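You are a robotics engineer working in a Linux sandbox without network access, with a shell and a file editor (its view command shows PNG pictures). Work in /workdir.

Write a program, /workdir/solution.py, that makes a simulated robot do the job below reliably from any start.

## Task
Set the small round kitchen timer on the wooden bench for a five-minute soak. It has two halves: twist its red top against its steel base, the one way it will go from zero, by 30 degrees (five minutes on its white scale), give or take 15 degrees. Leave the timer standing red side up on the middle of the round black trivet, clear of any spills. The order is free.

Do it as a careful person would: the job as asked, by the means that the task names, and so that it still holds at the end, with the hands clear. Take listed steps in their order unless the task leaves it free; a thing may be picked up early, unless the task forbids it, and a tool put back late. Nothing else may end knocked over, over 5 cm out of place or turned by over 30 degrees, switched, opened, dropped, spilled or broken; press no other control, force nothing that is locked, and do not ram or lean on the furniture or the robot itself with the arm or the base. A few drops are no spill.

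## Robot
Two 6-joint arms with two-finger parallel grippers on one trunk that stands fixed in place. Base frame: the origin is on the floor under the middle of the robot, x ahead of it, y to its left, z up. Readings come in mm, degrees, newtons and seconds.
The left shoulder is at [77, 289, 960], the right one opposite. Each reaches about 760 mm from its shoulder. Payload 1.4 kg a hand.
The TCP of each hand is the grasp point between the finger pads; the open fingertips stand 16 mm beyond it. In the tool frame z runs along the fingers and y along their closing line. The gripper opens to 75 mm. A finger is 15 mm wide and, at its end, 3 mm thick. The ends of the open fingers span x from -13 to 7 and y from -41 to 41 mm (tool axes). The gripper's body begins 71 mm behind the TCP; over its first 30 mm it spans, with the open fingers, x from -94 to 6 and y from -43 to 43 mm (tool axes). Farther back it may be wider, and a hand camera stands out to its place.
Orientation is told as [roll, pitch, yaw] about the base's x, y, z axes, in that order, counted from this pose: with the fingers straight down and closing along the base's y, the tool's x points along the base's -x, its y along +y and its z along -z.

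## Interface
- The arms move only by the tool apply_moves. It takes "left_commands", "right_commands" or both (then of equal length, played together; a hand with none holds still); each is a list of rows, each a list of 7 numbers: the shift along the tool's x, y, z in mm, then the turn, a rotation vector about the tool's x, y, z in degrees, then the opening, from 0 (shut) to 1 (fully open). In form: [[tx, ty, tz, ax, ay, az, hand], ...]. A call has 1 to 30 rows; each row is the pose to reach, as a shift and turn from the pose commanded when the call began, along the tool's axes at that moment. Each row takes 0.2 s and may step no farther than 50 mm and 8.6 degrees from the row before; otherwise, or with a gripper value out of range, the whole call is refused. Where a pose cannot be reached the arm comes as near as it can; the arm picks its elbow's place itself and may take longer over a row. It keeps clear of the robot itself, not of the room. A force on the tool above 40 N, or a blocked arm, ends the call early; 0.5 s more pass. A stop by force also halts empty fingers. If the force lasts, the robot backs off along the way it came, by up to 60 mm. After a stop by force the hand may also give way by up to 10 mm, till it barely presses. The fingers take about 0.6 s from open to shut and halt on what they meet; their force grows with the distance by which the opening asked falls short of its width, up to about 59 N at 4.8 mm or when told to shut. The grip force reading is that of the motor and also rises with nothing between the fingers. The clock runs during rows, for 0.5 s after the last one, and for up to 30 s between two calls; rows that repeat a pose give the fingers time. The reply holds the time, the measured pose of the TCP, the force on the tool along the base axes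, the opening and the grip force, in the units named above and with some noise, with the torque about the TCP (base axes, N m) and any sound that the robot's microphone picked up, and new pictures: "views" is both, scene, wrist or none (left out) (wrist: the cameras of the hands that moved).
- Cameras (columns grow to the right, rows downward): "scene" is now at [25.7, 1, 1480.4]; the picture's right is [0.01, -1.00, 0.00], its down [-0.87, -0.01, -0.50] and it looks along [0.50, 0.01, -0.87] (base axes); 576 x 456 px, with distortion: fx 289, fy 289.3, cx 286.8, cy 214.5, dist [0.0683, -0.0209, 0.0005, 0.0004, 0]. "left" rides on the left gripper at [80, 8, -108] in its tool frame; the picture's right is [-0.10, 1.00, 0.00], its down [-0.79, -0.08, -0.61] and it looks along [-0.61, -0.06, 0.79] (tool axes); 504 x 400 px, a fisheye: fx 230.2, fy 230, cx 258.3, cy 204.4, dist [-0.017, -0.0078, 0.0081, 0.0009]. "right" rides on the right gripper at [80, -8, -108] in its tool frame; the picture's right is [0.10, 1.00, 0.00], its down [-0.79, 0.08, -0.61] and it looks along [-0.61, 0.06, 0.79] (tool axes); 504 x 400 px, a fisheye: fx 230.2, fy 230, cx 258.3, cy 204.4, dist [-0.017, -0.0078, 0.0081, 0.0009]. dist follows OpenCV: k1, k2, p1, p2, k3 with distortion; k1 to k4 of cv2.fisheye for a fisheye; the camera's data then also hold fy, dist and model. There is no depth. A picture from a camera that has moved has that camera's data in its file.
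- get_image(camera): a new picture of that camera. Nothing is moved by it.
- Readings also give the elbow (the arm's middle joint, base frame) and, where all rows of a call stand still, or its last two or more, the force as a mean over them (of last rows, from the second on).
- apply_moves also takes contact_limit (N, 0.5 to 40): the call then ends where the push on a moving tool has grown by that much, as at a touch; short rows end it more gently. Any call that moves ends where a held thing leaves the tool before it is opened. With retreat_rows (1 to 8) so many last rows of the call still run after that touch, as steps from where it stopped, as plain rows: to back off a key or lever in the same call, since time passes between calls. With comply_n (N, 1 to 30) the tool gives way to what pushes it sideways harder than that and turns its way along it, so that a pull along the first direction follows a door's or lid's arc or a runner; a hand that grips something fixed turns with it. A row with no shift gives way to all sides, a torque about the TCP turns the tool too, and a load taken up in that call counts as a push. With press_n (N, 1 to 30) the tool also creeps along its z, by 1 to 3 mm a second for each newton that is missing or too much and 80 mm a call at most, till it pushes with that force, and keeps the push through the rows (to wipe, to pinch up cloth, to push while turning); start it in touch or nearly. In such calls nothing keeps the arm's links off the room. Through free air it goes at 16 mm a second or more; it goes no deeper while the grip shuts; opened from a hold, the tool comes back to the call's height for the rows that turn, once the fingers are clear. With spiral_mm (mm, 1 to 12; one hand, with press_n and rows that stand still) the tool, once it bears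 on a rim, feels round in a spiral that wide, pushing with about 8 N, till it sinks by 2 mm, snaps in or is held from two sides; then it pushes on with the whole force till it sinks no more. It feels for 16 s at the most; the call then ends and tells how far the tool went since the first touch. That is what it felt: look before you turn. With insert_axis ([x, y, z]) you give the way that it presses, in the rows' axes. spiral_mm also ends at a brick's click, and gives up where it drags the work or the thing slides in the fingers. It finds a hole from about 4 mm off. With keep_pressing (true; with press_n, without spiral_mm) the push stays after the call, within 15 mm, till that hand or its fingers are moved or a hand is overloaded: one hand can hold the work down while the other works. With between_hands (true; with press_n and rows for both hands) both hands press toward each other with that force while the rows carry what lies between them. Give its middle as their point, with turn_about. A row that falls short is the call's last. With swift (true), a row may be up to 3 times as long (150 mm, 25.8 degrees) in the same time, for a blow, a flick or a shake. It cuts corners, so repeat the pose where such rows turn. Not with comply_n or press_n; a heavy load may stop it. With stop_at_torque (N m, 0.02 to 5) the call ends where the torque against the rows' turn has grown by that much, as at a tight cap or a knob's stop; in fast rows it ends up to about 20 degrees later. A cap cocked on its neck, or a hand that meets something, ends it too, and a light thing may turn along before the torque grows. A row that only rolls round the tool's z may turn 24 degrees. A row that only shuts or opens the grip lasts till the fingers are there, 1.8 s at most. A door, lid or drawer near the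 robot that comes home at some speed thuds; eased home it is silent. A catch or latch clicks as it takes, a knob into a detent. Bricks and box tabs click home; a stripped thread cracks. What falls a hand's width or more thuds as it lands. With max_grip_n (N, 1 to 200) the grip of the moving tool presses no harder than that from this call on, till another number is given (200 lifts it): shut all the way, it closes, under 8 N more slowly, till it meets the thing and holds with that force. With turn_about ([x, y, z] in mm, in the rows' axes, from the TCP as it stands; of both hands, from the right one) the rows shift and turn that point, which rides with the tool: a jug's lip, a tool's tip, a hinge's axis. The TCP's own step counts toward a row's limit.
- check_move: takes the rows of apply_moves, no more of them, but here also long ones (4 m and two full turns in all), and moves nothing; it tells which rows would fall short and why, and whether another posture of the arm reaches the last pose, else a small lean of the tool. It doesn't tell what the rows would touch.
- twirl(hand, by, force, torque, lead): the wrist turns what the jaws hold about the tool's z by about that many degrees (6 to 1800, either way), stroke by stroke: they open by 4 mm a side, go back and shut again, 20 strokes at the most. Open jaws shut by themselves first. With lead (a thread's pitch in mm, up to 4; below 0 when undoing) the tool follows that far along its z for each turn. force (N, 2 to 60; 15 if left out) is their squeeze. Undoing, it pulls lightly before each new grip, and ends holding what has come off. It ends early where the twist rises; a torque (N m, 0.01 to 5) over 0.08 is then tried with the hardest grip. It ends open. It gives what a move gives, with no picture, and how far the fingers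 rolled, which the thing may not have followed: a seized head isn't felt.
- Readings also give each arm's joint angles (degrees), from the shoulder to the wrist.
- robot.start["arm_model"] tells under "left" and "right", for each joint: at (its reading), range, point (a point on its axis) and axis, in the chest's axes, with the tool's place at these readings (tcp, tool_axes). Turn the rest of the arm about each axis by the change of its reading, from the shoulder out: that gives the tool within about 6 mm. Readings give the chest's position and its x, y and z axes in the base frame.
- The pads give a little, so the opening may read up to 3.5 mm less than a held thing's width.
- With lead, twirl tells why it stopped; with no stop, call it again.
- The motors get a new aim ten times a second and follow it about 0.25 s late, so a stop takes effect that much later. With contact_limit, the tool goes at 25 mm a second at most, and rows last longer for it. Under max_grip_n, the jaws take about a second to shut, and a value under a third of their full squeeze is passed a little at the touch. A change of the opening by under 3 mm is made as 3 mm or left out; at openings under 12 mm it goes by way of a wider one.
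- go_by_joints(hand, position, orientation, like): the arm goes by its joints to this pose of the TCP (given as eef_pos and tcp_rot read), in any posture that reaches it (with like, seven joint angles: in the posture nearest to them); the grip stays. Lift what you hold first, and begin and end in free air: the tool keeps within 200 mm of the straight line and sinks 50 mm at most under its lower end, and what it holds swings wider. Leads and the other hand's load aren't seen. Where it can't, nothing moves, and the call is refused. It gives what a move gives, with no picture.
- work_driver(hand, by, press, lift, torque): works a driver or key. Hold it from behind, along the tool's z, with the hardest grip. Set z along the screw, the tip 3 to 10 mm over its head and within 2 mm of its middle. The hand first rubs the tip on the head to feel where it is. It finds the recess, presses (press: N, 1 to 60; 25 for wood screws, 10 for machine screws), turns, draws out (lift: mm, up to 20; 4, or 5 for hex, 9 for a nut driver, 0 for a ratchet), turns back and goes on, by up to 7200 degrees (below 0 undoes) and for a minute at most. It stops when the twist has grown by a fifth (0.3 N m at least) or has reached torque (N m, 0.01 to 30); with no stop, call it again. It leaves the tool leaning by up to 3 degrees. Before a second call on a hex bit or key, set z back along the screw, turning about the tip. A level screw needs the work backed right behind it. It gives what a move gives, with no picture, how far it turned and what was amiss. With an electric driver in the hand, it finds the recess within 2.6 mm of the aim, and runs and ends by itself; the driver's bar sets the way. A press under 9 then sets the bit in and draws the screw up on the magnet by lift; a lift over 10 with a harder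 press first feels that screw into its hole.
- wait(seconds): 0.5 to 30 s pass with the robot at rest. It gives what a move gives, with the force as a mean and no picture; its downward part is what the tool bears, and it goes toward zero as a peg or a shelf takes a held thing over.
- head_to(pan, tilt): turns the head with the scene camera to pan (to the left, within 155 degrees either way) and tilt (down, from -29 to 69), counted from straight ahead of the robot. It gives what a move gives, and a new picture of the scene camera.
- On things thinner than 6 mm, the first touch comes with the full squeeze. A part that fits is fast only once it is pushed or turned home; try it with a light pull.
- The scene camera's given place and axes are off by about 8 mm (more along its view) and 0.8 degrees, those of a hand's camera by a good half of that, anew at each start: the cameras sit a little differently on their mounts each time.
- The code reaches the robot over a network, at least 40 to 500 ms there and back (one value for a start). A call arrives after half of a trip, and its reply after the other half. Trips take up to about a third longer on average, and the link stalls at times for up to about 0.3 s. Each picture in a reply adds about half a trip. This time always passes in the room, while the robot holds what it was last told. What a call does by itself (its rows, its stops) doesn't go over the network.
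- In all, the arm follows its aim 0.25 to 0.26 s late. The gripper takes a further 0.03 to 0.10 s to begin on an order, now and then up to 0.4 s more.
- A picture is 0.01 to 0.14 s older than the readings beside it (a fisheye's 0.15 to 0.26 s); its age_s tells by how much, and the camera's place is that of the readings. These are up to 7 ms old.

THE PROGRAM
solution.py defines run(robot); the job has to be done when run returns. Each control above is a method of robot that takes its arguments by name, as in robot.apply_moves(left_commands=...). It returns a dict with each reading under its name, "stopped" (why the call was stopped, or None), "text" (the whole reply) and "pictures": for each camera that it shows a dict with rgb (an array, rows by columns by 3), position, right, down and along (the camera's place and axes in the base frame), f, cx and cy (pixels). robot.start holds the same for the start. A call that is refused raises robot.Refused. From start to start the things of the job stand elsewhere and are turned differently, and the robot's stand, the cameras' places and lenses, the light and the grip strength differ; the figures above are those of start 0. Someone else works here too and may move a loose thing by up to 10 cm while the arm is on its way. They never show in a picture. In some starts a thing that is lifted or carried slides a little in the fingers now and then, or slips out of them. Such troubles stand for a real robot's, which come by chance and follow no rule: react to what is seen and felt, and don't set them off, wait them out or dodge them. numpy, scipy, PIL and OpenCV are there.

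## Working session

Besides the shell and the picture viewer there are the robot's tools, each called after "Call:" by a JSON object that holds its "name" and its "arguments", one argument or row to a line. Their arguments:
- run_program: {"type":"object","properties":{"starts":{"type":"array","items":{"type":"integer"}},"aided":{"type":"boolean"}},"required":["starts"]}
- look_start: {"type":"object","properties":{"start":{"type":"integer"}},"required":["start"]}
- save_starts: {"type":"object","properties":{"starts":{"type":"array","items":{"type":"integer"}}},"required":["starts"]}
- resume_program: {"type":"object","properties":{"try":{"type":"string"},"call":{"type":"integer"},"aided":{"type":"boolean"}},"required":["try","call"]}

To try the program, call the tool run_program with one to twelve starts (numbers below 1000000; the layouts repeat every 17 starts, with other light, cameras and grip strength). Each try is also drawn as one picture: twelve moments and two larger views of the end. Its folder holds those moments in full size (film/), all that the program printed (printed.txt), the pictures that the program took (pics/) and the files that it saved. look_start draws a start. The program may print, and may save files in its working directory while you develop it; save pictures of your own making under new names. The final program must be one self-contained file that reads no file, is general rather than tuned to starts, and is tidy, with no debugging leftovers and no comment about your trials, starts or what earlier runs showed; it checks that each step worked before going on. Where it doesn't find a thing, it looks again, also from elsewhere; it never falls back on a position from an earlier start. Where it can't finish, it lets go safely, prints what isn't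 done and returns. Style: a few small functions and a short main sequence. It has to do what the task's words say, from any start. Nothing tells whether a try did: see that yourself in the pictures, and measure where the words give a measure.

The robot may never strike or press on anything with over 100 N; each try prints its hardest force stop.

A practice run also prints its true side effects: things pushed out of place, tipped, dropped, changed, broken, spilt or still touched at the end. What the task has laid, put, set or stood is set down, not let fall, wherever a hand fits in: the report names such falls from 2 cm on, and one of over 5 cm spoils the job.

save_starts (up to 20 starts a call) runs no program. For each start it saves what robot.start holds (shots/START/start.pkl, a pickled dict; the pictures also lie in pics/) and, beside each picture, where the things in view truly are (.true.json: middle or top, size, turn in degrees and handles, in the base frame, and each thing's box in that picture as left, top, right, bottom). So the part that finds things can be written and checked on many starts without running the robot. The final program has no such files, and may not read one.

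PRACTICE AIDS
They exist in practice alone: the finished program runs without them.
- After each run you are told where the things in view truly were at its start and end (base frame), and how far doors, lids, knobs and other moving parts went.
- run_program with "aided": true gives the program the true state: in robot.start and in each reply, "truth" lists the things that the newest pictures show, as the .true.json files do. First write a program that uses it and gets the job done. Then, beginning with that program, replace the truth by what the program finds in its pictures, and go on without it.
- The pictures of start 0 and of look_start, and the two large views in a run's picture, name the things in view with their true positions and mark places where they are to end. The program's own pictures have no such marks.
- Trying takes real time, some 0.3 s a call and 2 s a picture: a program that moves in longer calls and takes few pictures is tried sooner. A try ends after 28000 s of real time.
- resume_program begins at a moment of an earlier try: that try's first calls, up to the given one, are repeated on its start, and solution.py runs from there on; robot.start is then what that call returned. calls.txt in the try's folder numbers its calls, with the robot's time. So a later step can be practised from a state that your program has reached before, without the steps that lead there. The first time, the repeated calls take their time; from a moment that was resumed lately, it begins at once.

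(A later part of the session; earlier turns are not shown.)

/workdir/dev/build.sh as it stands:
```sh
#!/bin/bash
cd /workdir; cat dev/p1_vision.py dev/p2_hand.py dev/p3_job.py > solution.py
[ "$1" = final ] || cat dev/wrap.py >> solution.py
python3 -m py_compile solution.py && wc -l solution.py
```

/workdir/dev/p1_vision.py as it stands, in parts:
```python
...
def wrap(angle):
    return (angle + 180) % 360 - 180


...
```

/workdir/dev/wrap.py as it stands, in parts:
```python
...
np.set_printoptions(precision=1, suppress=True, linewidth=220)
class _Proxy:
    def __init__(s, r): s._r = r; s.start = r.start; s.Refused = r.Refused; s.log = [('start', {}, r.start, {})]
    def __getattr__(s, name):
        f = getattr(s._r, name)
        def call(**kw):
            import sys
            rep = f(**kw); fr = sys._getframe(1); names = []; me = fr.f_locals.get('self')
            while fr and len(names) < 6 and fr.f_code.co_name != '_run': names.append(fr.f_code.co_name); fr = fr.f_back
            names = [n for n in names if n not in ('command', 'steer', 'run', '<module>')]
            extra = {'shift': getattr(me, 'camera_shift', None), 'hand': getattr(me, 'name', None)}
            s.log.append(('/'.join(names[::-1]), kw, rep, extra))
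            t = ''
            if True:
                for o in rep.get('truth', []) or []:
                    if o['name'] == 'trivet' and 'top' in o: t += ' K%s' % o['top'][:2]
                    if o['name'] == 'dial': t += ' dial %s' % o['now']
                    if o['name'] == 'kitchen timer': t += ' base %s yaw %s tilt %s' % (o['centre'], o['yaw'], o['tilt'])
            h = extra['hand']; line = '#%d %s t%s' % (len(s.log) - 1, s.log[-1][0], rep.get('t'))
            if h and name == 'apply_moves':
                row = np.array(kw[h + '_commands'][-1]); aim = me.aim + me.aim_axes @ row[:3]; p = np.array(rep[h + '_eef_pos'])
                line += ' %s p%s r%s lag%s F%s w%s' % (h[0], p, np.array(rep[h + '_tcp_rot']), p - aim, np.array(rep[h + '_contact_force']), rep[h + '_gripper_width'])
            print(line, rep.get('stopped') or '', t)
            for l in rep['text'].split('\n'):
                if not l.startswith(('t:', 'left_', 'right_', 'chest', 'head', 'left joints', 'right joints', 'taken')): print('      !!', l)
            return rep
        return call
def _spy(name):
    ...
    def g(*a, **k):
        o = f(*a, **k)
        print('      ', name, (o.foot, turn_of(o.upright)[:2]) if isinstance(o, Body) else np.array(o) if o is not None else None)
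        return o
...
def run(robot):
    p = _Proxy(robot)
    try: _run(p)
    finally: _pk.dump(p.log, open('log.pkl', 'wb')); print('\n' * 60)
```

View /workdir/runs/008_start0/film.png

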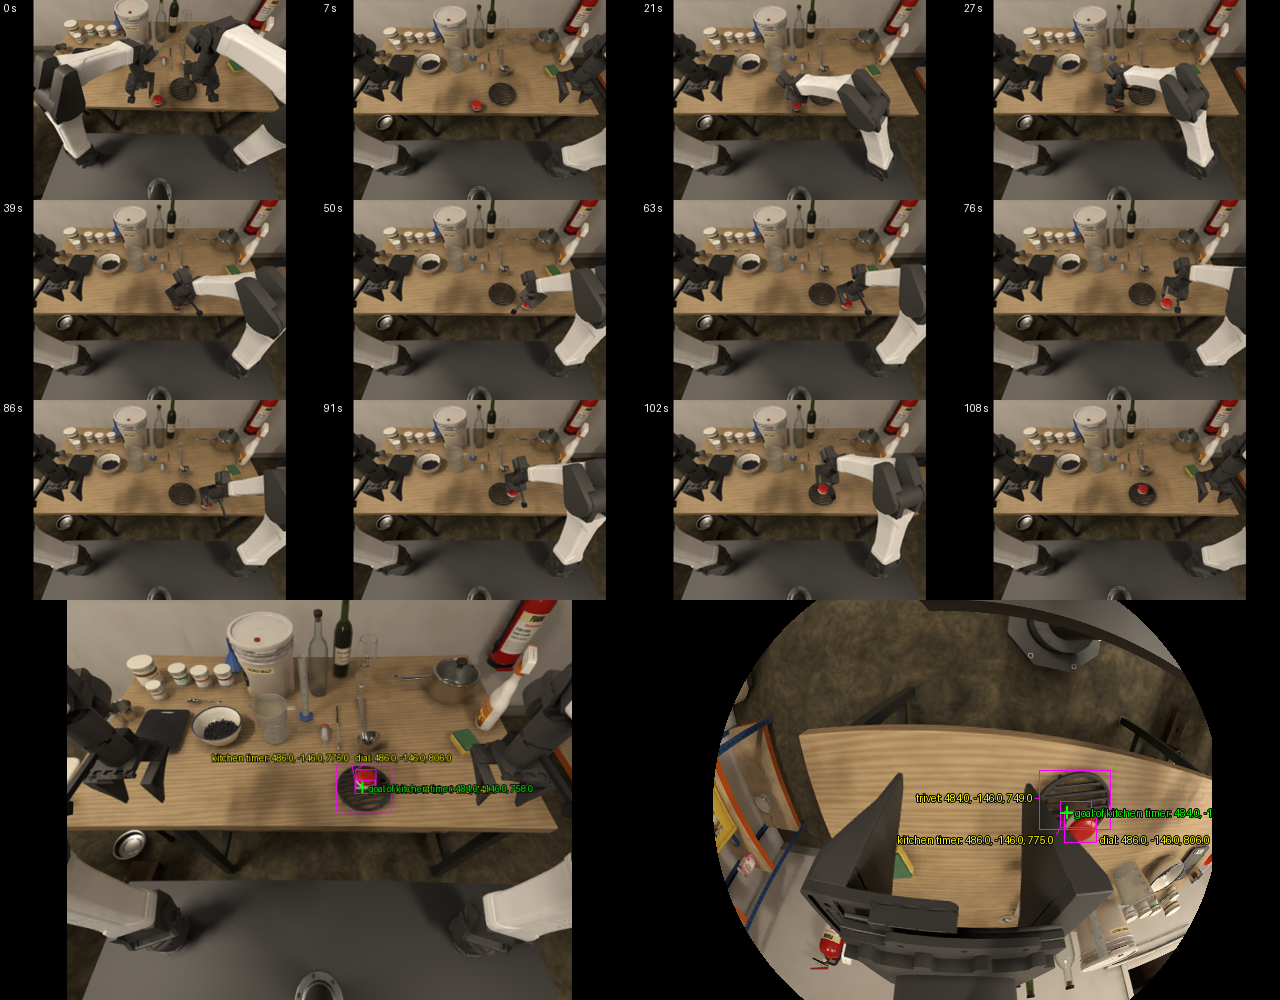

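```bash
cd /workdir; python3 - <<'E'
s=open('dev/wrap.py').read()
s=s.replace("class _Proxy:","_trace = open('trace.txt', 'w'); _print = print\ndef _say(*a): _print(*a, file=_trace, flush=True)\ndef print(*a): _print(*a); _say('>>>', *a)\nclass _Proxy:")
s=s.replace("print(line,","_say(line,").replace("print('      !!'","_say('      !!'").replace("print('      ', name","_say('      ', name").replace("; print('\\n' * 60)","")
open('dev/wrap.py','w').write(s)
E
dev/build.sh; cut -c1-200 runs/008_start0/printed.txt | sed 's/ K\[.*//; s/work\///' | head -75
```

```text
669 solution.py
#1 survey/park t3.0 l p[ 299.1  379.4 1001.7] r[ 0.7 -0.4  0.3] lag[-0.9 -0.6  1.7] F[-4.6 -2.1 -1.4] w75.0   dial 0.0 base [380.0, 21.0, 757.0] yaw 91.0 tilt 0
#2 survey/park t5.4 r p[ 298.6 -379.3  999.2] r[ 0.1  0.5 -0.2] lag[-1.4  0.7 -0.8] F[-3.8  1.3 -3.1] w75.0   dial 0.0 base [380.0, 21.0, 757.0] yaw 91.0 tilt 0
#3 survey/overviews t6.5   dial 0.0 base [380.0, 21.0, 757.0] yaw 91.0 tilt 0
       find_timer (array([384.4,  17.3, 740. ]), array([-0.3,  0.6]))
       find_trivet (array([ 488.1, -153.8,  740.1]), array([-0.3, -0.4]))
#4 inspect/hover t11.1 r p[381.4  14.6 885.8] r[  0.4 -29.9  43.8] lag[-3.  -2.7  1.8] F[-2.9 -3.4  0.5] w75.0   dial 0.0 base [380.0, 21.0, 757.0] yaw 91.0 tilt 0
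       find_timer (array([379.9,  22.3, 740.5]), array([ 1.2, -0.7]))
#5 inspect/hover t12.7 r p[381.6  20.9 844.3] r[  0.5 -31.8  44.6] lag[ 1.7 -1.4  4.8] F[ 0.2 -0.8  1.7] w75.0   dial 0.0 base [380.0, 21.0, 757.0] yaw 91.0 tilt 0
       find_timer (array([379.2,  21.8, 741.4]), array([ 1. , -0.8]))
       read_dial None
#6 inspect/hover t15.9 r p[378.5  22.  843.7] r[ -1.4 -31.  100.8] lag[-0.7  0.2  3.3] F[-3.6 -1.8  0.4] w75.0   dial 0.0 base [380.0, 21.0, 757.0] yaw 91.0 tilt 0
       find_timer (array([381.4,  23.5, 742.6]), array([2.9, 0.5]))
       read_dial None
#7 inspect/hover t20.8 r p[381.5  23.1 844.3] r[  3.5 -28.8 -11.3] lag[ 0.1 -0.4  2.7] F[-2.7 -3.4  0.5] w75.0   dial 0.0 base [380.0, 21.0, 757.0] yaw 91.0 tilt 0
       find_timer (array([377. ,  20.4, 740.5]), array([-0.5, -0.1]))
       read_dial None
#8 carry/grasp/hover t25.8 r p[376.   21.6 842. ] r[ -0.7 -24.7 100.4] lag[-1.   1.2  2.5] F[-4.5 -2.5 -0.1] w75.0   dial 0.0 base [380.0, 21.0, 757.0] yaw 91.0 tilt 0
       find_timer (array([380.9,  23.6, 742.1]), array([2.8, 0.7]))
#9 carry/grasp t27.3 r p[384.7  21.1 836. ] r[ -0.1 -27.9 100.3] lag[1.6 3.  7.6] F[0.6 0.7 1.9] w75.0   dial 0.0 base [380.0, 21.0, 757.0] yaw 91.0 tilt 0
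       find_timer (array([381.4,  22.9, 742.4]), array([2.8, 0.5]))
#10 carry/grasp t29.1 r p[381.9  18.7 807. ] r[  0.  -27.8 100.3] lag[1.5 2.  6.2] F[-0.4  0.   1. ] w75.0   dial 0.0 base [380.0, 21.0, 757.0] yaw 91.0 tilt 0
       find_timer (array([380.9,  20.8, 743.4]), array([2.2, 0.5]))
#11 carry/grasp t30.4 r p[381.7  19.4 797.4] r[  0.  -27.8 100.4] lag[1.9 2.6 6.3] F[0.7 0.3 1.9] w75.0   dial 0.0 base [380.0, 21.0, 757.0] yaw 91.0 tilt 0
       find_timer (array([380.4,  22.2, 743.5]), array([2.8, 0.3]))
#12 carry/grasp/set_opening t32.1 r p[381.3  19.9 797.5] r[  0.1 -28.  100.4] lag[1.5 3.1 6.4] F[-0.2 -0.3  1.7] w60.5   dial -0.0 base [379.0, 21.0, 757.0] yaw 91.0 tilt 0
#13 carry/lift t33.5 r p[373.3  12.2 808.5] r[  3.  -26.5  99.1] lag[ -6.5  -4.6 -14.1] F[-3.3 -1.6 -4.3] w60.5   dial 0.2 base [369.0, 12.0, 767.0] yaw 91.0 tilt 3
#14 carry/lift t34.9 r p[373.5  11.9 828.3] r[  3.  -26.5  99.1] lag[ -6.3  -4.9 -14.8] F[-0.2  0.2 -3.3] w60.5   dial 0.2 base [369.0, 12.0, 787.0] yaw 91.0 tilt 3
#15 carry/travel t36.7 r p[377.  -43.6 832.3] r[  1.6 -25.6  70. ] lag[ -6.1  -2.  -11. ] F[ 1.6  1.  -1.8] w60.5   dial 0.2 base [374.0, -42.0, 792.0] yaw 62.0 tilt 2
#16 carry/travel t38.6 r p[ 379.8 -104.5  830.4] r[  0.2 -25.5  39.7] lag[-6.4 -1.6 -9.2] F[ 0.2  1.2 -1.8] w60.5   dial 0.2 base [380.0, -103.0, 791.0] yaw 31.0 tilt 1
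#17 carry/travel t40.5 r p[ 383.7 -160.6  831.4] r[  0.  -26.9   9.3] lag[-6.1  1.  -6.5] F[ 4.9  2.9 -3.5] w60.5   dial 0.2 base [387.0, -160.0, 792.0] yaw 0.0 tilt 1
#18 carry/travel t42.3 r p[ 388.  -221.3  828.3] r[ -0.3 -27.6 -20.8] lag[-4.8  1.3 -7.1] F[ 6.   3.5 -3.7] w60.5   dial 0.2 base [392.0, -222.0, 790.0] yaw -30.0 tilt 2
#19 carry/travel t44.6 r p[ 388.6 -278.5  833.5] r[  0.1 -28.2 -51.6] lag[-6.2  2.8 -2.6] F[-4.  -0.2 -0.4] w60.5   dial 0.2 base [393.0, -282.0, 796.0] yaw -60.0 tilt 3
#20 carry/set_down t46.1 r p[ 391.1 -278.6  821.7] r[  0.1 -28.2 -51.7] lag[-3.7  2.7  0.6] F[-1.3  0.   0.8] w60.5   dial 0.2 base [396.0, -282.0, 784.0] yaw -61.0 tilt 3
#21 carry/set_down t47.6 r p[ 391.1 -278.6  805.8] r[  0.2 -28.3 -51.7] lag[-3.7  2.7 -0.3] F[-1.1  0.7  0.4] w60.5   dial 0.2 base [396.0, -282.0, 768.0] yaw -61.0 tilt 3
#22 carry/set_down t48.6 r p[ 391.2 -278.4  801.3] r[  0.1 -28.2 -51.7] lag[-3.6  2.9  0.2] F[ 0.5 -0.1 -0.1] w60.5   dial 0.2 base [396.0, -282.0, 763.0] yaw -61.0 tilt 3
#23 carry/set_down t49.7 r p[ 391.3 -278.6  796.6] r[  0.2 -28.3 -51.8] lag[-3.5  2.7  0.5] F[0.  0.4 1.2] w60.5   dial 0.2 base [396.0, -282.0, 759.0] yaw -61.0 tilt 3
#24 carry/set_down t50.8 r p[ 391.3 -278.6  796.2] r[  0.2 -28.3 -51.8] lag[-3.5  2.7  5.1] F[-2.1  0.1  5.7] w60.5   dial 0.3 base [396.0, -282.0, 758.0] yaw -61.0 tilt 3
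#25 carry/set_down/let_go t51.7 r p[ 391.  -277.2  796.5] r[  0.2 -28.2 -51.6] lag[-0.3  1.4  0.3] F[ 3.5  0.9 -0.6] w60.5   dial 0.3 base [396.0, -282.0, 758.0] yaw -61.0 tilt 3
#26 carry/set_down/let_go/set_opening t52.8 r p[ 391.  -277.4  796.4] r[  0.2 -28.2 -51.6] lag[-0.3  1.2  0.2] F[ 1.9  0.5 -0.1] w74.5   dial 0.3 base [395.0, -282.0, 757.0] yaw -60.0 tilt 0
#27 carry/set_down/let_go t54.4 r p[ 387.3 -278.   850.1] r[ -0.6 -27.8 -51.2] lag[-3.7 -0.6 -6.3] F[-0.7 -0.5 -2.9] w74.5   dial 0.3 base [395.0, -282.0, 757.0] yaw -60.0 tilt 0
#28 inspect/hover t57.5 r p[ 386.1 -276.8  837.9] r[ -0.2 -29.5   3.6] lag[-1.2  1.2 -1.1] F[ 3.2  0.7 -0.2] w74.5   dial 0.3 base [395.0, -282.0, 757.0] yaw -60.0 tilt 0
       find_timer (array([ 394.6, -282.7,  740.8]), array([ 0.1, -0.3]))
       read_dial [-147.3    0.2]
#29 twist/grasp/hover t59.4 r p[ 393.4 -281.6  840.5] r[ -0.3 -15.5  20.3] lag[-1.2  1.1  0.7] F[-3.5 -0.3 -0.3] w74.5   dial 0.3 base [395.0, -282.0, 757.0] yaw -60.0 tilt 0
       find_timer (array([ 395.2, -281.4,  740.5]), array([ 1.4, -1. ]))
#30 twist/grasp t60.9 r p[ 396.6 -283.2  832.4] r[  0.9 -16.6  20.3] lag[1.7 1.4 3.6] F[-0.7  1.3  2.2] w74.5   dial 0.3 base [395.0, -282.0, 757.0] yaw -60.0 tilt 0
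       find_timer (array([ 395.6, -281.3,  740.9]), array([ 1.5, -1.3]))
#31 twist/grasp t62.7 r p[ 394.6 -283.8  806.5] r[  0.9 -16.5  20.3] lag[2.1 0.6 3.3] F[-0.1  0.3  2.2] w74.5   dial 0.3 base [395.0, -282.0, 757.0] yaw -60.0 tilt 0
       find_timer (array([ 394.8, -282.4,  741.3]), array([ 1. , -0.9]))
#32 twist/grasp t64.0 r p[ 393.7 -283.9  795.7] r[  0.9 -16.4  20.3] lag[1.8 0.1 3.7] F[0.8 0.5 1.8] w74.5   dial 0.3 base [395.0, -282.0, 757.0] yaw -60.0 tilt 0
       find_timer (array([ 393.7, -282.6,  741.4]), array([ 0.7, -0.2]))
#33 twist/grasp/set_opening t65.7 r p[ 393.5 -283.6  795.5] r[  1.1 -16.4  20.3] lag[1.6 0.4 3.5] F[-0.7  0.1  2.2] w60.5   dial 0.4 base [395.0, -282.0, 757.0] yaw -60.0 tilt 0
#34 twist t67.5 r p[ 392.4 -283.2  794. ] r[  1.1 -15.9  20.5] lag[37.5  2.1 30. ] F[-3.8  0.2 17.9] w60.5   dial 0.3 base [396.0, -282.0, 757.0] yaw -60.0 tilt 0
#35 twist t70.5 r p[ 391.4 -282.6  794.1] r[  1.  -15.4 -13.4] lag[36.5  2.7 30.1] F[-2.3 -0.2 19.4] w60.5   dial 33.6 base [396.0, -282.0, 757.0] yaw -61.0 tilt 0
#36 twist t72.3 r p[ 393.2 -282.2  795.9] r[  0.9 -15.8 -13.8] lag[-0.3  1.4  0.4] F[3.6 0.5 1.8] w60.5   dial 33.6 base [396.0, -282.0, 757.0] yaw -61.0 tilt 0
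#37 twist/let_go t73.2 r p[ 393.1 -282.   795.8] r[  1.  -15.7 -13.7] lag[-0.1  0.2 -0.1] F[-0.5  0.2  1.1] w60.5   dial 33.5 base [396.0, -282.0, 757.0] yaw -61.0 tilt 0
#38 twist/let_go/set_opening t74.4 r p[ 393.1 -282.   795.8] r[  1.  -15.8 -13.7] lag[-0.1  0.2 -0.1] F[-0.1  0.8 -0.4] w74.5   dial 33.4 base [396.0, -282.0, 757.0] yaw -61.0 tilt 0
#39 twist/let_go t75.9 r p[ 390.6 -281.2  849.8] r[  0.8 -15.1 -13.6] lag[-2.5  0.8 -6. ] F[ 0.8 -0.4 -2.8] w74.5   dial 33.2 base [396.0, -282.0, 757.0] yaw -61.0 tilt 0
#40 inspect/hover t77.7 r p[ 392.6 -283.1  837.2] r[  0.  -29.1   2.5] lag[-2.  -0.4 -2.6] F[3.3 0.2 0. ] w74.5   dial 33.0 base [396.0, -282.0, 757.0] yaw -61.0 tilt 0
       find_timer (array([ 394.8, -282.1,  741.1]), array([ 0.3, -0.4]))
       read_dial [-148.1   33.1]
#41 carry/grasp/hover t79.5 r p[ 393.1 -281.3  840.2] r[ -0.3 -25.8  17.3] lag[-1.7  0.8  0.1] F[-3.9  0.6 -0.4] w74.5   dial 32.9 base [396.0, -282.0, 757.0] yaw -61.0 tilt 0
       find_timer (array([ 396.1, -282.7,  741.1]), array([ 0.9, -1. ]))
#42 carry/grasp t80.9 r p[ 395.9 -283.2  832. ] r[  0.9 -25.8  17.2] lag[-0.3  1.8  2. ] F[-1.   1.7  1.3] w74.5   dial 32.7 base [396.0, -282.0, 757.0] yaw -61.0 tilt 0
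       find_timer (array([ 395.7, -283.1,  741.1]), array([ 0.9, -0.9]))
#43 carry/grasp t82.7 r p[ 396.6 -284.9  808.7] r[  0.7 -26.   17.3] lag[1.7 1.  3.6] F[-0.3  1.   1.1] w74.5   dial 32.5 base [396.0, -282.0, 757.0] yaw -61.0 tilt 0
       find_timer (array([ 394.6, -283.7,  741.3]), array([ 0.4, -0.6]))
#44 carry/grasp t84.2 r p[ 394.1 -285.3  795.4] r[  0.8 -25.9  17.3] lag[ 1.7 -0.3  3.7] F[0.1 1.2 1.6] w74.5   dial 32.4 base [396.0, -282.0, 757.0] yaw -61.0 tilt 0
       find_timer (array([ 395.1, -283.4,  741.6]), array([ 0.4, -1.1]))
#45 carry/grasp/set_opening t85.9 r p[ 394.1 -284.3  794.9] r[  0.9 -26.3  17.3] lag[1.7 0.7 3.2] F[-0.7  0.   1.9] w60.9   dial 32.2 base [396.0, -283.0, 757.0] yaw -62.0 tilt 0
#46 carry/lift t87.3 r p[ 383.6 -284.4  815.8] r[  1.7 -24.   16.9] lag[-8.8  0.6 -9.3] F[-0.2  0.8 -5. ] w60.9   dial 32.1 base [384.0, -283.0, 778.0] yaw -62.0 tilt 2
#47 carry/lift t88.4 r p[ 383.2 -284.1  827.9] r[  1.7 -23.9  17. ] lag[-9.2  0.9 -9.7] F[ 0.7 -0.4 -4.6] w60.9   dial 32.0 base [383.0, -283.0, 790.0] yaw -62.0 tilt 3
#48 carry/travel t89.7 r p[ 420.4 -243.6  832. ] r[  0.9 -25.4  13.3] lag[-6.9 -2.  -5.7] F[-6.6 -1.5 -1.4] w60.9   dial 31.8 base [422.0, -244.0, 795.0] yaw -66.0 tilt 1
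#49 carry/travel t90.9 r p[ 454.  -195.9  828.8] r[  1.1 -25.6   8.5] lag[-6.1 -0.7 -5.1] F[-6.6 -2.5 -2.2] w60.9   dial 31.7 base [456.0, -196.0, 791.0] yaw -71.0 tilt 0
#50 carry/travel t92.6 r p[ 486.2 -155.6  829.2] r[  0.9 -26.4   4.2] lag[-8.  -2.5 -4.3] F[-5.3 -3.3 -2.3] w60.9   dial 31.6 base [489.0, -156.0, 792.0] yaw -75.0 tilt 1
```

Call:
{"name": "run_program", "arguments": {
  "starts": [1,2,3,4,5,6,7,8,9,10,11,12],
  "aided": true
}}

```text
start 1: the program ran to its end; ended at 181 s after 110 calls; force stops 0; side effects: none; picture: runs/009_start1/film.png
truly, at the start (base frame, mm): dial middle [603.0, 133.0, 788.0], turned to 0.0 degrees (shut 0.0, open 355.0); kitchen timer middle [603.0, 133.0, 757.0], turned -163.0 degrees; trivet top [551.0, -78.0, 758.0], turned 29.0 degrees; trivet middle [551.0, -78.0, 749.0], turned 29.0 degrees
truly, at the end (base frame, mm): dial middle [554.0, -75.0, 806.0], turned to 32.9 degrees (shut 0.0, open 355.0); kitchen timer middle [554.0, -75.0, 775.0], turned -64.0 degrees; trivet top [551.0, -78.0, 758.0], turned 28.0 degrees
truly, parts that move: dial turns from 0 (shut) to 355 (open) degrees: 0 at the start, 0 to 36 on the way, 32.9 at the end
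The timer is set to five minutes and stands on the middle of the trivet.

start 2: the program ran to its end; ended at 154 s after 88 calls; force stops 0; side effects: none; picture: runs/009_start2/film.png
truly, at the start (base frame, mm): dial middle [523.0, 65.0, 788.0], turned to 0.0 degrees (shut 0.0, open 355.0); kitchen timer middle [523.0, 65.0, 757.0], turned -103.0 degrees; trivet top [485.0, -115.0, 758.0], turned -148.0 degrees; trivet middle [485.0, -115.0, 749.0], turned -148.0 degrees
truly, at the end (base frame, mm): dial middle [487.0, -116.0, 806.0], turned to 30.5 degrees (shut 0.0, open 355.0); kitchen timer middle [487.0, -116.0, 775.0], turned -72.0 degrees; trivet top [485.0, -115.0, 758.0], turned -148.0 degrees; trivet middle [485.0, -115.0, 749.0], turned -148.0 degrees
truly, parts that move: dial turns from 0 (shut) to 355 (open) degrees: 0 at the start, 0 to 34.4 on the way, 30.5 at the end
Trouble: the timer has been moved
The timer is set to five minutes and stands on the middle of the trivet.

start 3: the program ran to its end; ended at 174 s after 111 calls; force stops 0; side effects: none; picture: runs/009_start3/film.png
truly, at the start (base frame, mm): dial middle [610.0, 210.0, 788.0], turned to 0.0 degrees (shut 0.0, open 355.0); kitchen timer middle [610.0, 210.0, 757.0], turned 65.0 degrees; trivet top [535.0, -89.0, 758.0], turned 126.0 degrees; trivet middle [535.0, -89.0, 749.0], turned 126.0 degrees
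truly, at the end (base frame, mm): dial middle [536.0, -90.0, 806.0], turned to 29.8 degrees (shut 0.0, open 355.0); kitchen timer middle [536.0, -90.0, 775.0], turned -71.0 degrees; trivet top [535.0, -89.0, 758.0], turned 126.0 degrees; trivet middle [535.0, -89.0, 749.0], turned 126.0 degrees
truly, parts that move: dial turns from 0 (shut) to 355 (open) degrees: 0 at the start, 0 to 36.1 on the way, 29.8 at the end; kitchen scale tare button slides from 0 (shut) to 2 (open) mm: -0 at the start, -0 to -0 on the way, -0 at the end
Trouble: the timer is not between the fingers
The timer is set to five minutes and stands on the middle of the trivet.

start 4: the program ran to its end; ended at 63 s after 38 calls; force stops 0; side effects: none; picture: runs/009_start4/film.png
truly, at the start (base frame, mm): dial middle [601.0, 188.0, 788.0], turned to 0.0 degrees (shut 0.0, open 355.0); kitchen timer middle [601.0, 188.0, 757.0], turned -166.0 degrees; trivet top [434.0, -11.0, 758.0], turned -98.0 degrees; trivet middle [434.0, -11.0, 749.0], turned -98.0 degrees; measuring jug middle [730.0, 260.0, 812.0], turned -90.0 degrees; ladle middle [790.0, -70.0, 784.0], turned -178.0 degrees; enamel bowl middle [730.0, 480.0, 773.0], turned 0.0 degrees; airlock middle [705.0, 84.0, 758.0], turned 90.0 degrees
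truly, at the end (base frame, mm): dial middle [434.0, -15.0, 806.0], turned to 31.7 degrees (shut 0.0, open 355.0); kitchen timer middle [434.0, -15.0, 775.0], turned -132.0 degrees; trivet top [434.0, -11.0, 758.0], turned -98.0 degrees
truly, parts that move: dial turns from 0 (shut) to 355 (open) degrees: 0 at the start, 0 to 35.3 on the way, 31.7 at the end
The timer is set to five minutes and stands on the middle of the trivet.

start 5: the program ran to its end; ended at 278 s after 127 calls; force stops 0; side effects: none; picture: runs/009_start5/film.png
truly, at the start (base frame, mm): dial middle [558.0, 174.0, 788.0], turned to 0.0 degrees (shut 0.0, open 355.0); kitchen timer middle [558.0, 174.0, 757.0], turned -170.0 degrees; trivet top [494.0, -147.0, 758.0], turned 130.0 degrees; trivet middle [494.0, -147.0, 749.0], turned 130.0 degrees
truly, at the end (base frame, mm): dial middle [496.0, -149.0, 806.0], turned to 27.9 degrees (shut 0.0, open 355.0); kitchen timer middle [496.0, -149.0, 775.0], turned -73.0 degrees; trivet top [494.0, -147.0, 758.0], turned 130.0 degrees; trivet middle [494.0, -147.0, 749.0], turned 130.0 degrees
truly, parts that move: dial turns from 0 (shut) to 355 (open) degrees: 0 at the start, 0 to 34.8 on the way, 27.9 at the end
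Trouble: the timer has been moved
Trouble: the timer is not between the fingers
The timer is set to five minutes and stands on the middle of the trivet.

start 6: the program ran to its end; ended at 163 s after 91 calls; force stops 0; side effects: none; picture: runs/009_start6/film.png
truly, at the start (base frame, mm): dial middle [469.0, 175.0, 788.0], turned to 0.0 degrees (shut 0.0, open 355.0); kitchen timer middle [469.0, 175.0, 757.0], turned -49.0 degrees; trivet top [527.0, -54.0, 758.0], turned 178.0 degrees; trivet middle [527.0, -54.0, 749.0], turned 178.0 degrees
truly, at the end (base frame, mm): dial middle [532.0, -48.0, 806.0], turned to 33.2 degrees (shut 0.0, open 355.0); kitchen timer middle [532.0, -48.0, 775.0], turned -63.0 degrees; trivet top [527.0, -54.0, 758.0], turned 178.0 degrees
truly, parts that move: dial turns from 0 (shut) to 355 (open) degrees: 0 at the start, 0 to 34.3 on the way, 33.2 at the end
The timer is set to five minutes and stands on the middle of the trivet.

start 7: the program ran to its end; ended at 723 s after 362 calls; force stops 0; side effects: none; picture: runs/009_start7/film.png
truly, at the start (base frame, mm): dial middle [630.0, 198.0, 788.0], turned to 0.0 degrees (shut 0.0, open 355.0); kitchen timer middle [630.0, 198.0, 757.0], turned -62.0 degrees; trivet top [543.0, -64.0, 758.0], turned 154.0 degrees; trivet middle [543.0, -64.0, 749.0], turned 154.0 degrees
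truly, at the end (base frame, mm): dial middle [543.0, -63.0, 806.0], turned to 32.0 degrees (shut 0.0, open 355.0); kitchen timer middle [543.0, -63.0, 775.0], turned -66.0 degrees; trivet top [543.0, -64.0, 758.0], turned 154.0 degrees
truly, parts that move: dial turns from 0 (shut) to 355 (open) degrees: 0 at the start, 0 to 35.3 on the way, 32 at the end
Trouble: the trivet is not where it was seen
Trouble: the steps do not lead to the end
The timer is set to five minutes and stands on the middle of the trivet.

start 8: the program ran to its end; ended at 171 s after 95 calls; force stops 0; side effects: none; picture: runs/009_start8/film.png
truly, at the start (base frame, mm): dial middle [572.0, 173.0, 788.0], turned to 0.0 degrees (shut 0.0, open 355.0); kitchen timer middle [572.0, 173.0, 757.0], turned -122.0 degrees; trivet top [544.0, -174.0, 758.0], turned -25.0 degrees; trivet middle [544.0, -174.0, 749.0], turned -25.0 degrees; measuring jug middle [780.0, 210.0, 812.0], turned -90.0 degrees
truly, at the end (base frame, mm): dial middle [543.0, -173.0, 806.0], turned to 30.7 degrees (shut 0.0, open 355.0); kitchen timer middle [543.0, -173.0, 775.0], turned -79.0 degrees; trivet top [544.0, -174.0, 758.0], turned -25.0 degrees; trivet middle [544.0, -174.0, 749.0], turned -25.0 degrees
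truly, parts that move: dial turns from 0 (shut) to 355 (open) degrees: 0 at the start, 0 to 35.3 on the way, 30.7 at the end
Trouble: the timer is not between the fingers
The timer is set to five minutes and stands on the middle of the trivet.

start 9: the program ran to its end; ended at 182 s after 96 calls; force stops 0; side effects: none; picture: runs/009_start9/film.png
truly, at the start (base frame, mm): dial middle [402.0, 188.0, 788.0], turned to 0.0 degrees (shut 0.0, open 355.0); kitchen timer middle [402.0, 188.0, 757.0], turned 133.0 degrees; trivet top [474.0, -29.0, 758.0], turned -97.0 degrees; trivet middle [474.0, -29.0, 749.0], turned -97.0 degrees
truly, at the end (base frame, mm): dial middle [475.0, -35.0, 806.0], turned to 29.0 degrees (shut 0.0, open 355.0); kitchen timer middle [475.0, -35.0, 775.0], turned -133.0 degrees; trivet top [474.0, -29.0, 758.0], turned -97.0 degrees
truly, parts that move: dial turns from 0 (shut) to 355 (open) degrees: 0 at the start, 0 to 34.4 on the way, 29 at the end; kitchen scale tare button slides from 0 (shut) to 2 (open) mm: -0 at the start, -0 to -0 on the way, -0 at the end
Trouble: the timer has been moved
The timer is set to five minutes and stands on the middle of the trivet.

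start 10: the program ran to its end; ended at 150 s after 88 calls; force stops 0; side effects: none; picture: runs/009_start10/film.png
truly, at the start (base frame, mm): dial middle [424.0, 128.0, 788.0], turned to 0.0 degrees (shut 0.0, open 355.0); kitchen timer middle [424.0, 128.0, 757.0], turned -161.0 degrees; trivet top [443.0, -83.0, 758.0], turned -118.0 degrees; trivet middle [443.0, -83.0, 749.0], turned -118.0 degrees; measuring jug middle [730.0, 260.0, 812.0], turned -90.0 degrees; ladle middle [790.0, -70.0, 784.0], turned -178.0 degrees; airlock middle [705.0, 84.0, 758.0], turned 90.0 degrees
truly, at the end (base frame, mm): dial middle [443.0, -84.0, 806.0], turned to 32.2 degrees (shut 0.0, open 355.0); kitchen timer middle [443.0, -84.0, 775.0], turned -60.0 degrees; trivet top [443.0, -83.0, 758.0], turned -118.0 degrees; trivet middle [443.0, -83.0, 749.0], turned -118.0 degrees
truly, parts that move: dial turns from 0 (shut) to 355 (open) degrees: 0 at the start, 0 to 33.2 on the way, 32.2 at the end
The timer is set to five minutes and stands on the middle of the trivet.

start 11: the program ran to its end; ended at 128 s after 70 calls; force stops 0; side effects: none; picture: runs/009_start11/film.png
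truly, at the start (base frame, mm): dial middle [623.0, 30.0, 788.0], turned to 0.0 degrees (shut 0.0, open 355.0); kitchen timer middle [623.0, 30.0, 757.0], turned -28.0 degrees; trivet top [498.0, -148.0, 758.0], turned -149.0 degrees; trivet middle [498.0, -148.0, 749.0], turned -149.0 degrees; ladle middle [840.0, -170.0, 784.0], turned -178.0 degrees; hydrometer middle [825.0, -68.0, 747.0], turned 90.0 degrees
truly, at the end (base frame, mm): dial middle [503.0, -143.0, 806.0], turned to 29.5 degrees (shut 0.0, open 355.0); kitchen timer middle [503.0, -143.0, 775.0], turned -76.0 degrees; trivet top [498.0, -148.0, 758.0], turned -149.0 degrees; trivet middle [498.0, -148.0, 749.0], turned -149.0 degrees
truly, parts that move: dial turns from 0 (shut) to 355 (open) degrees: 0 at the start, 0 to 36.3 on the way, 29.5 at the end
The timer is set to five minutes and stands on the middle of the trivet.

start 12: the program ran to its end; ended at 162 s after 95 calls; force stops 0; side effects: none; picture: runs/009_start12/film.png
truly, at the start (base frame, mm): dial middle [572.0, 48.0, 788.0], turned to 0.0 degrees (shut 0.0, open 355.0); kitchen timer middle [572.0, 48.0, 757.0], turned -43.0 degrees; trivet top [484.0, -170.0, 758.0], turned -26.0 degrees; trivet middle [484.0, -170.0, 749.0], turned -26.0 degrees; measuring jug middle [730.0, 210.0, 812.0], turned -90.0 degrees; ladle middle [790.0, -120.0, 784.0], turned -178.0 degrees; airlock middle [705.0, 34.0, 758.0], turned 90.0 degrees; hydrometer middle [775.0, -18.0, 747.0], turned 90.0 degrees
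truly, at the end (base frame, mm): dial middle [489.0, -173.0, 806.0], turned to 26.8 degrees (shut 0.0, open 355.0); kitchen timer middle [489.0, -173.0, 775.0], turned -75.0 degrees; trivet top [484.0, -170.0, 758.0], turned -26.0 degrees; trivet middle [484.0, -170.0, 749.0], turned -26.0 degrees
truly, parts that move: dial turns from 0 (shut) to 355 (open) degrees: 0 at the start, 0 to 35.1 on the way, 26.8 at the end
Trouble: the fingers do not get round the timer
The timer is set to five minutes and stands on the middle of the trivet.
```

```bash
cd /workdir; cat > dev/tr.sh <<'E'
#!/bin/bash
# usage: tr.sh rundir from to
awk -v a=$2 -v b=$3 '/^#/{n=substr($1,2)+0} n>=a&&n<=b' /workdir/runs/$1/trace.txt | sed -E 's/work\///; s/array//g; s/ +/ /g; s/\[ /[/g; s/\.0([],])/\1/g; s/find_timer/T/; s/find_trivet/K/; s/ F\[[^]]*\]//; s/ K\[.*//' | awk '/^#/{printf "\n%s",$0;next}{printf " |%s",$0}' | cut -c1-${4:-250}; echo
E
cat > dev/steps.sh <<'E'
#!/bin/bash
# one line per phase
python3 - "$@" <<'P'
import sys,re
for r in sys.argv[1:]:
    print('==',r); last=None; out=''
    for l in open(f'/workdir/runs/{r}/trace.txt'):
        if l.startswith('#'):
            w=l.split(); ph=w[1].replace('work/','').split('/')[0]
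            m=re.search(r'dial (\S+) base \[(\S+), (\S+), (\S+)\] yaw (\S+) tilt (\S+)',l)
            if ph!=last and ph in('carry','twist','survey','inspect'):
                out+=f"\n {w[0]} {w[2]} {ph} {w[3] if w[3] in 'lr' else ''} "+(f"d{m[1]} ({float(m[2]):.0f},{float(m[3]):.0f},{float(m[4]):.0f}) ptr{(float(m[5])+90)%360-180:.0f} tilt{m[6]}" if m else ''); last=ph
        elif 'read_dial' in l: out+=' '+re.sub(r'\s+',' ',l.split('read_dial')[1]).strip()
        elif l.startswith('>>>') or '!!' in l: out+=' '+l.strip()[:110]
    print(out[1:])
P
E
chmod +x dev/*.sh; dev/steps.sh 009_start7 009_start3 009_start5 009_start8 009_start12
```

```text
== 009_start7
 #1 t1.8 survey l d0.0 (630,198,757) ptr-152 tilt0
 #4 t12.1 inspect l d0.0 (630,198,757) ptr-152 tilt0 [207.4 0.2]
 #6 t16.5 carry l d0.0 (630,198,757) ptr-152 tilt0
 #27 t52.0 inspect l d0.0 (500,90,757) ptr-138 tilt0 None [-138.1 -0.7]
 #29 t58.7 twist l d0.0 (500,90,757) ptr-138 tilt0
 #40 t82.3 inspect l d33.6 (500,90,757) ptr-138 tilt0 None [-138.3 32.5] [-137.2 31.1]
 #48 t103.5 carry r d31.5 (500,90,757) ptr-138 tilt0 >>> Trouble: the trivet is not where it was seen
 #71 t144.1 survey r d27.2 (506,95,757) ptr-141 tilt0
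 #76 t157.9 inspect l d25.9 (506,95,757) ptr-141 tilt0 None [-141.6 24.6]
 #79 t167.2 twist l d24.9 (506,95,757) ptr-141 tilt0
 #90 t189.0 inspect l d32.7 (506,95,757) ptr-142 tilt0 None [-142.6 30.9]
 #92 t196.3 carry l d32.0 (506,95,757) ptr-142 tilt0
 #110 t227.0 inspect l d29.0 (484,170,757) ptr-133 tilt0 None [-134. 27.2]
 #112 t234.2 twist l d28.3 (484,170,757) ptr-133 tilt0
 #123 t255.8 inspect l d33.8 (484,170,757) ptr-133 tilt0 None [-133.5 32.4]
 #125 t263.3 carry l d33.1 (484,170,757) ptr-133 tilt0
 #143 t294.0 inspect l d29.9 (486,169,757) ptr-134 tilt0 None [-134. 28.4]
 #145 t301.3 carry l d29.2 (486,169,757) ptr-134 tilt0
 #162 t329.7 inspect l d26.1 (486,170,757) ptr-134 tilt0 None [-134.5 24.4]
 #164 t336.9 twist l d25.3 (486,170,757) ptr-134 tilt0
 #175 t358.5 inspect l d33.6 (486,170,757) ptr-134 tilt0 None [-134.4 32.2]
 #177 t366.0 carry l d32.8 (486,170,757) ptr-134 tilt0
 #194 t394.3 inspect l d30.0 (487,172,757) ptr-133 tilt0 None [-134. 28.2]
 #196 t401.8 carry l d29.3 (487,172,757) ptr-133 tilt0
 #213 t431.3 inspect l d26.4 (485,171,757) ptr-133 tilt0 None [-133.5 25. ]
 #215 t438.4 twist l d25.7 (485,171,757) ptr-133 tilt0
 #226 t460.0 inspect l d33.2 (485,171,757) ptr-134 tilt0 None [-134.5 31.5]
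 #228 t467.4 carry l d32.5 (485,171,757) ptr-134 tilt0
 #245 t495.4 inspect l d31.2 (488,171,757) ptr-131 tilt0 None [-132.5 29.1]
 #247 t502.8 carry l d30.4 (488,171,757) ptr-131 tilt0
 #264 t531.0 inspect l d27.6 (486,171,757) ptr-132 tilt0 None [-132.8 26.3]
 #266 t538.0 twist l d26.9 (486,171,757) ptr-132 tilt0 >>> Trouble: the steps do not lead to the end
 #277 t558.5 survey l d33.5 (486,171,757) ptr-133 tilt0
 #282 t570.2 inspect l d32.3 (486,171,757) ptr-133 tilt0 None [-133.6 30.4]
 #285 t579.5 carry l d31.4 (486,171,757) ptr-133 tilt0
 #306 t619.2 inspect r d27.2 (494,92,757) ptr-139 tilt0 [-138.2 26. ]
 #308 t623.1 carry r d26.8 (494,92,757) ptr-139 tilt0
 #330 t660.9 inspect r d18.7 (463,-193,757) ptr-174 tilt0 [-173.3 16.4]
 #331 t663.5 twist r d18.4 (463,-193,757) ptr-174 tilt0
 #342 t685.4 inspect r d34.6 (464,-194,757) ptr-174 tilt0 [-173.6 33.3]
 #343 t687.5 carry r d34.4 (464,-194,757) ptr-174 tilt0
 #360 t717.0 inspect r d32.6 (543,-63,775) ptr-156 tilt0 [-154.2 31.9]
 #361 t721.2 survey r d32.2 (543,-63,775) ptr-156 tilt0 >>> The timer is set to five minutes and stands on the middle of the trivet.
== 009_start3
 #1 t2.2 survey l d0.0 (610,210,757) ptr-25 tilt0
 #4 t10.8 inspect l d0.0 (610,210,757) ptr-25 tilt0 None None !! left hand out of reach, approached as far as the arm can: row 1 (row 1: the arm is stretched; short by 8.0  None None None None
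 #11 t26.4 carry l d0.0 (659,177,757) ptr-24 tilt0 !! stopped in row 4 (left hand): the held thing left the tool; the commanded pose is now the measured one >>> Trouble: the timer is not between the fingers
 #21 t39.3 survey l d0.1 (586,132,757) ptr-58 tilt0
 #26 t50.3 inspect l d0.1 (586,132,757) ptr-58 tilt0 None None None
 #30 t61.2 carry l d0.1 (586,132,757) ptr-58 tilt0
 #54 t96.7 inspect r d1.0 (447,40,757) ptr-163 tilt0 [-160.6 -1.3]
 #56 t100.0 twist r d1.0 (447,40,757) ptr-163 tilt0
 #67 t119.0 inspect r d35.5 (448,40,757) ptr-164 tilt0 [-161.1 33.9]
 #68 t120.4 carry r d35.3 (448,40,757) ptr-164 tilt0
 #86 t142.9 inspect r d32.9 (541,-88,775) ptr-161 tilt0 [-157. 31.6]
 #87 t144.2 carry r d32.8 (541,-88,775) ptr-161 tilt0
 #106 t166.6 inspect r d30.6 (536,-90,775) ptr-161 tilt0 [-158.4 28.6]
 #107 t167.6 survey r d30.5 (536,-90,775) ptr-161 tilt0 >>> The timer is set to five minutes and stands on the middle of the trivet.
== 009_start5
 #1 t1.9 survey l d0.0 (558,174,757) ptr100 tilt0
 #4 t11.1 inspect l d0.0 (558,174,757) ptr100 tilt0 None None [101.2 -1.3]
 #8 t25.9 twist l d0.0 (558,174,757) ptr100 tilt0 >>> Trouble: the timer has been moved
 #10 t29.1 survey l d0.0 (477,180,757) ptr98 tilt0
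 #15 t40.4 inspect l d0.0 (477,180,757) ptr98 tilt0 None None [99.8 -1.4]
 #19 t55.0 twist l d0.0 (477,180,757) ptr98 tilt0
 #30 t77.0 inspect l d34.0 (478,179,757) ptr97 tilt0 [99.2 32.4]
 #31 t80.5 carry l d33.6 (478,179,757) ptr97 tilt0 !! stopped in row 6 (left hand): the held thing left the tool; the commanded pose is now the measured one >>> Trouble: the timer is not between the fingers
 #39 t94.9 survey l d32.2 (460,125,757) ptr121 tilt0
 #44 t108.3 inspect r d30.9 (460,125,757) ptr121 tilt0 None None None
 #48 t119.4 carry r d29.7 (460,125,757) ptr121 tilt0
 #66 t152.5 inspect r d25.8 (493,-150,775) ptr6 tilt0 None None None
 #69 t163.1 carry r d24.8 (493,-150,775) ptr6 tilt0
 #89 t197.1 inspect r d21.3 (495,-148,775) ptr115 tilt0 None None [115.7 19.4]
 #92 t209.6 twist r d20.1 (495,-148,775) ptr115 tilt0
 #103 t230.5 inspect r d32.9 (496,-150,775) ptr114 tilt0 None None [113.7 29.2]
 #106 t241.3 carry r d31.8 (496,-150,775) ptr114 tilt0
 #125 t273.4 inspect r d28.4 (496,-149,775) ptr-163 tilt0 [-162.4 26. ]
 #126 t276.8 survey r d28.1 (496,-149,775) ptr-163 tilt0 >>> The timer is set to five minutes and stands on the middle of the trivet.
== 009_start8
 #1 t2.5 survey l d0.0 (572,173,757) ptr148 tilt0
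 #4 t11.2 inspect l d0.0 (572,173,757) ptr148 tilt0 [149.3 -1.5]
 #6 t15.1 twist l d0.0 (572,173,757) ptr148 tilt0
 #17 t37.1 inspect l d34.7 (573,172,757) ptr147 tilt0 [148.6 33. ]
 #18 t40.0 carry l d34.4 (573,172,757) ptr147 tilt0
 #41 t79.2 inspect r d30.5 (470,4,757) ptr-147 tilt0 [-146. 29.2]
 #43 t82.5 carry r d30.2 (470,4,757) ptr-147 tilt0 !! stopped in row 3 (right hand): the held thing left the tool; the commanded pose is now the measured one >>> Trouble: the timer is not between the fingers
 #52 t96.3 survey r d28.8 (484,-50,757) ptr-145 tilt0
 #57 t108.7 inspect r d27.6 (484,-50,757) ptr-145 tilt0 [-144. 25.3]
 #59 t112.4 twist r d27.2 (484,-50,757) ptr-145 tilt0
 #70 t131.5 inspect r d34.6 (483,-50,757) ptr-146 tilt0 [-144.8 33.2]
 #71 t133.1 carry r d34.5 (483,-50,757) ptr-146 tilt0
 #93 t165.8 inspect r d31.1 (543,-173,775) ptr-169 tilt0 [-167.9 30.1]
 #94 t169.2 survey r d30.8 (543,-173,775) ptr-169 tilt0 >>> The timer is set to five minutes and stands on the middle of the trivet.
== 009_start12
 #1 t2.5 survey l d0.0 (572,48,757) ptr-133 tilt0
 #4 t11.2 inspect l d0.0 (572,48,757) ptr-133 tilt0 None [229. 0.]
 #7 t17.9 carry l d0.0 (572,48,757) ptr-133 tilt0
 #29 t52.7 inspect r d0.0 (471,-5,757) ptr-147 tilt0 [-146.8 -0.7]
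 #31 t56.5 twist r d0.0 (471,-5,757) ptr-147 tilt0
 #47 t84.8 inspect r d34.5 (469,-6,757) ptr-147 tilt0 [-147.4 33.2]
 #48 t86.2 carry r d34.3 (469,-6,757) ptr-147 tilt0 >>> Trouble: the fingers do not get round the timer
 #61 t105.9 survey r d32.4 (469,-6,757) ptr-147 tilt0
 #66 t117.7 inspect r d31.2 (469,-6,757) ptr-147 tilt0 [-147.6 29.8]
 #68 t120.9 carry r d30.9 (469,-6,757) ptr-147 tilt0
 #93 t157.7 inspect r d27.3 (489,-173,775) ptr-165 tilt0 [-165.4 25.5]
 #94 t160.8 survey r d27.0 (489,-173,775) ptr-165 tilt0 >>> The timer is set to five minutes and stands on the middle of the trivet.
```

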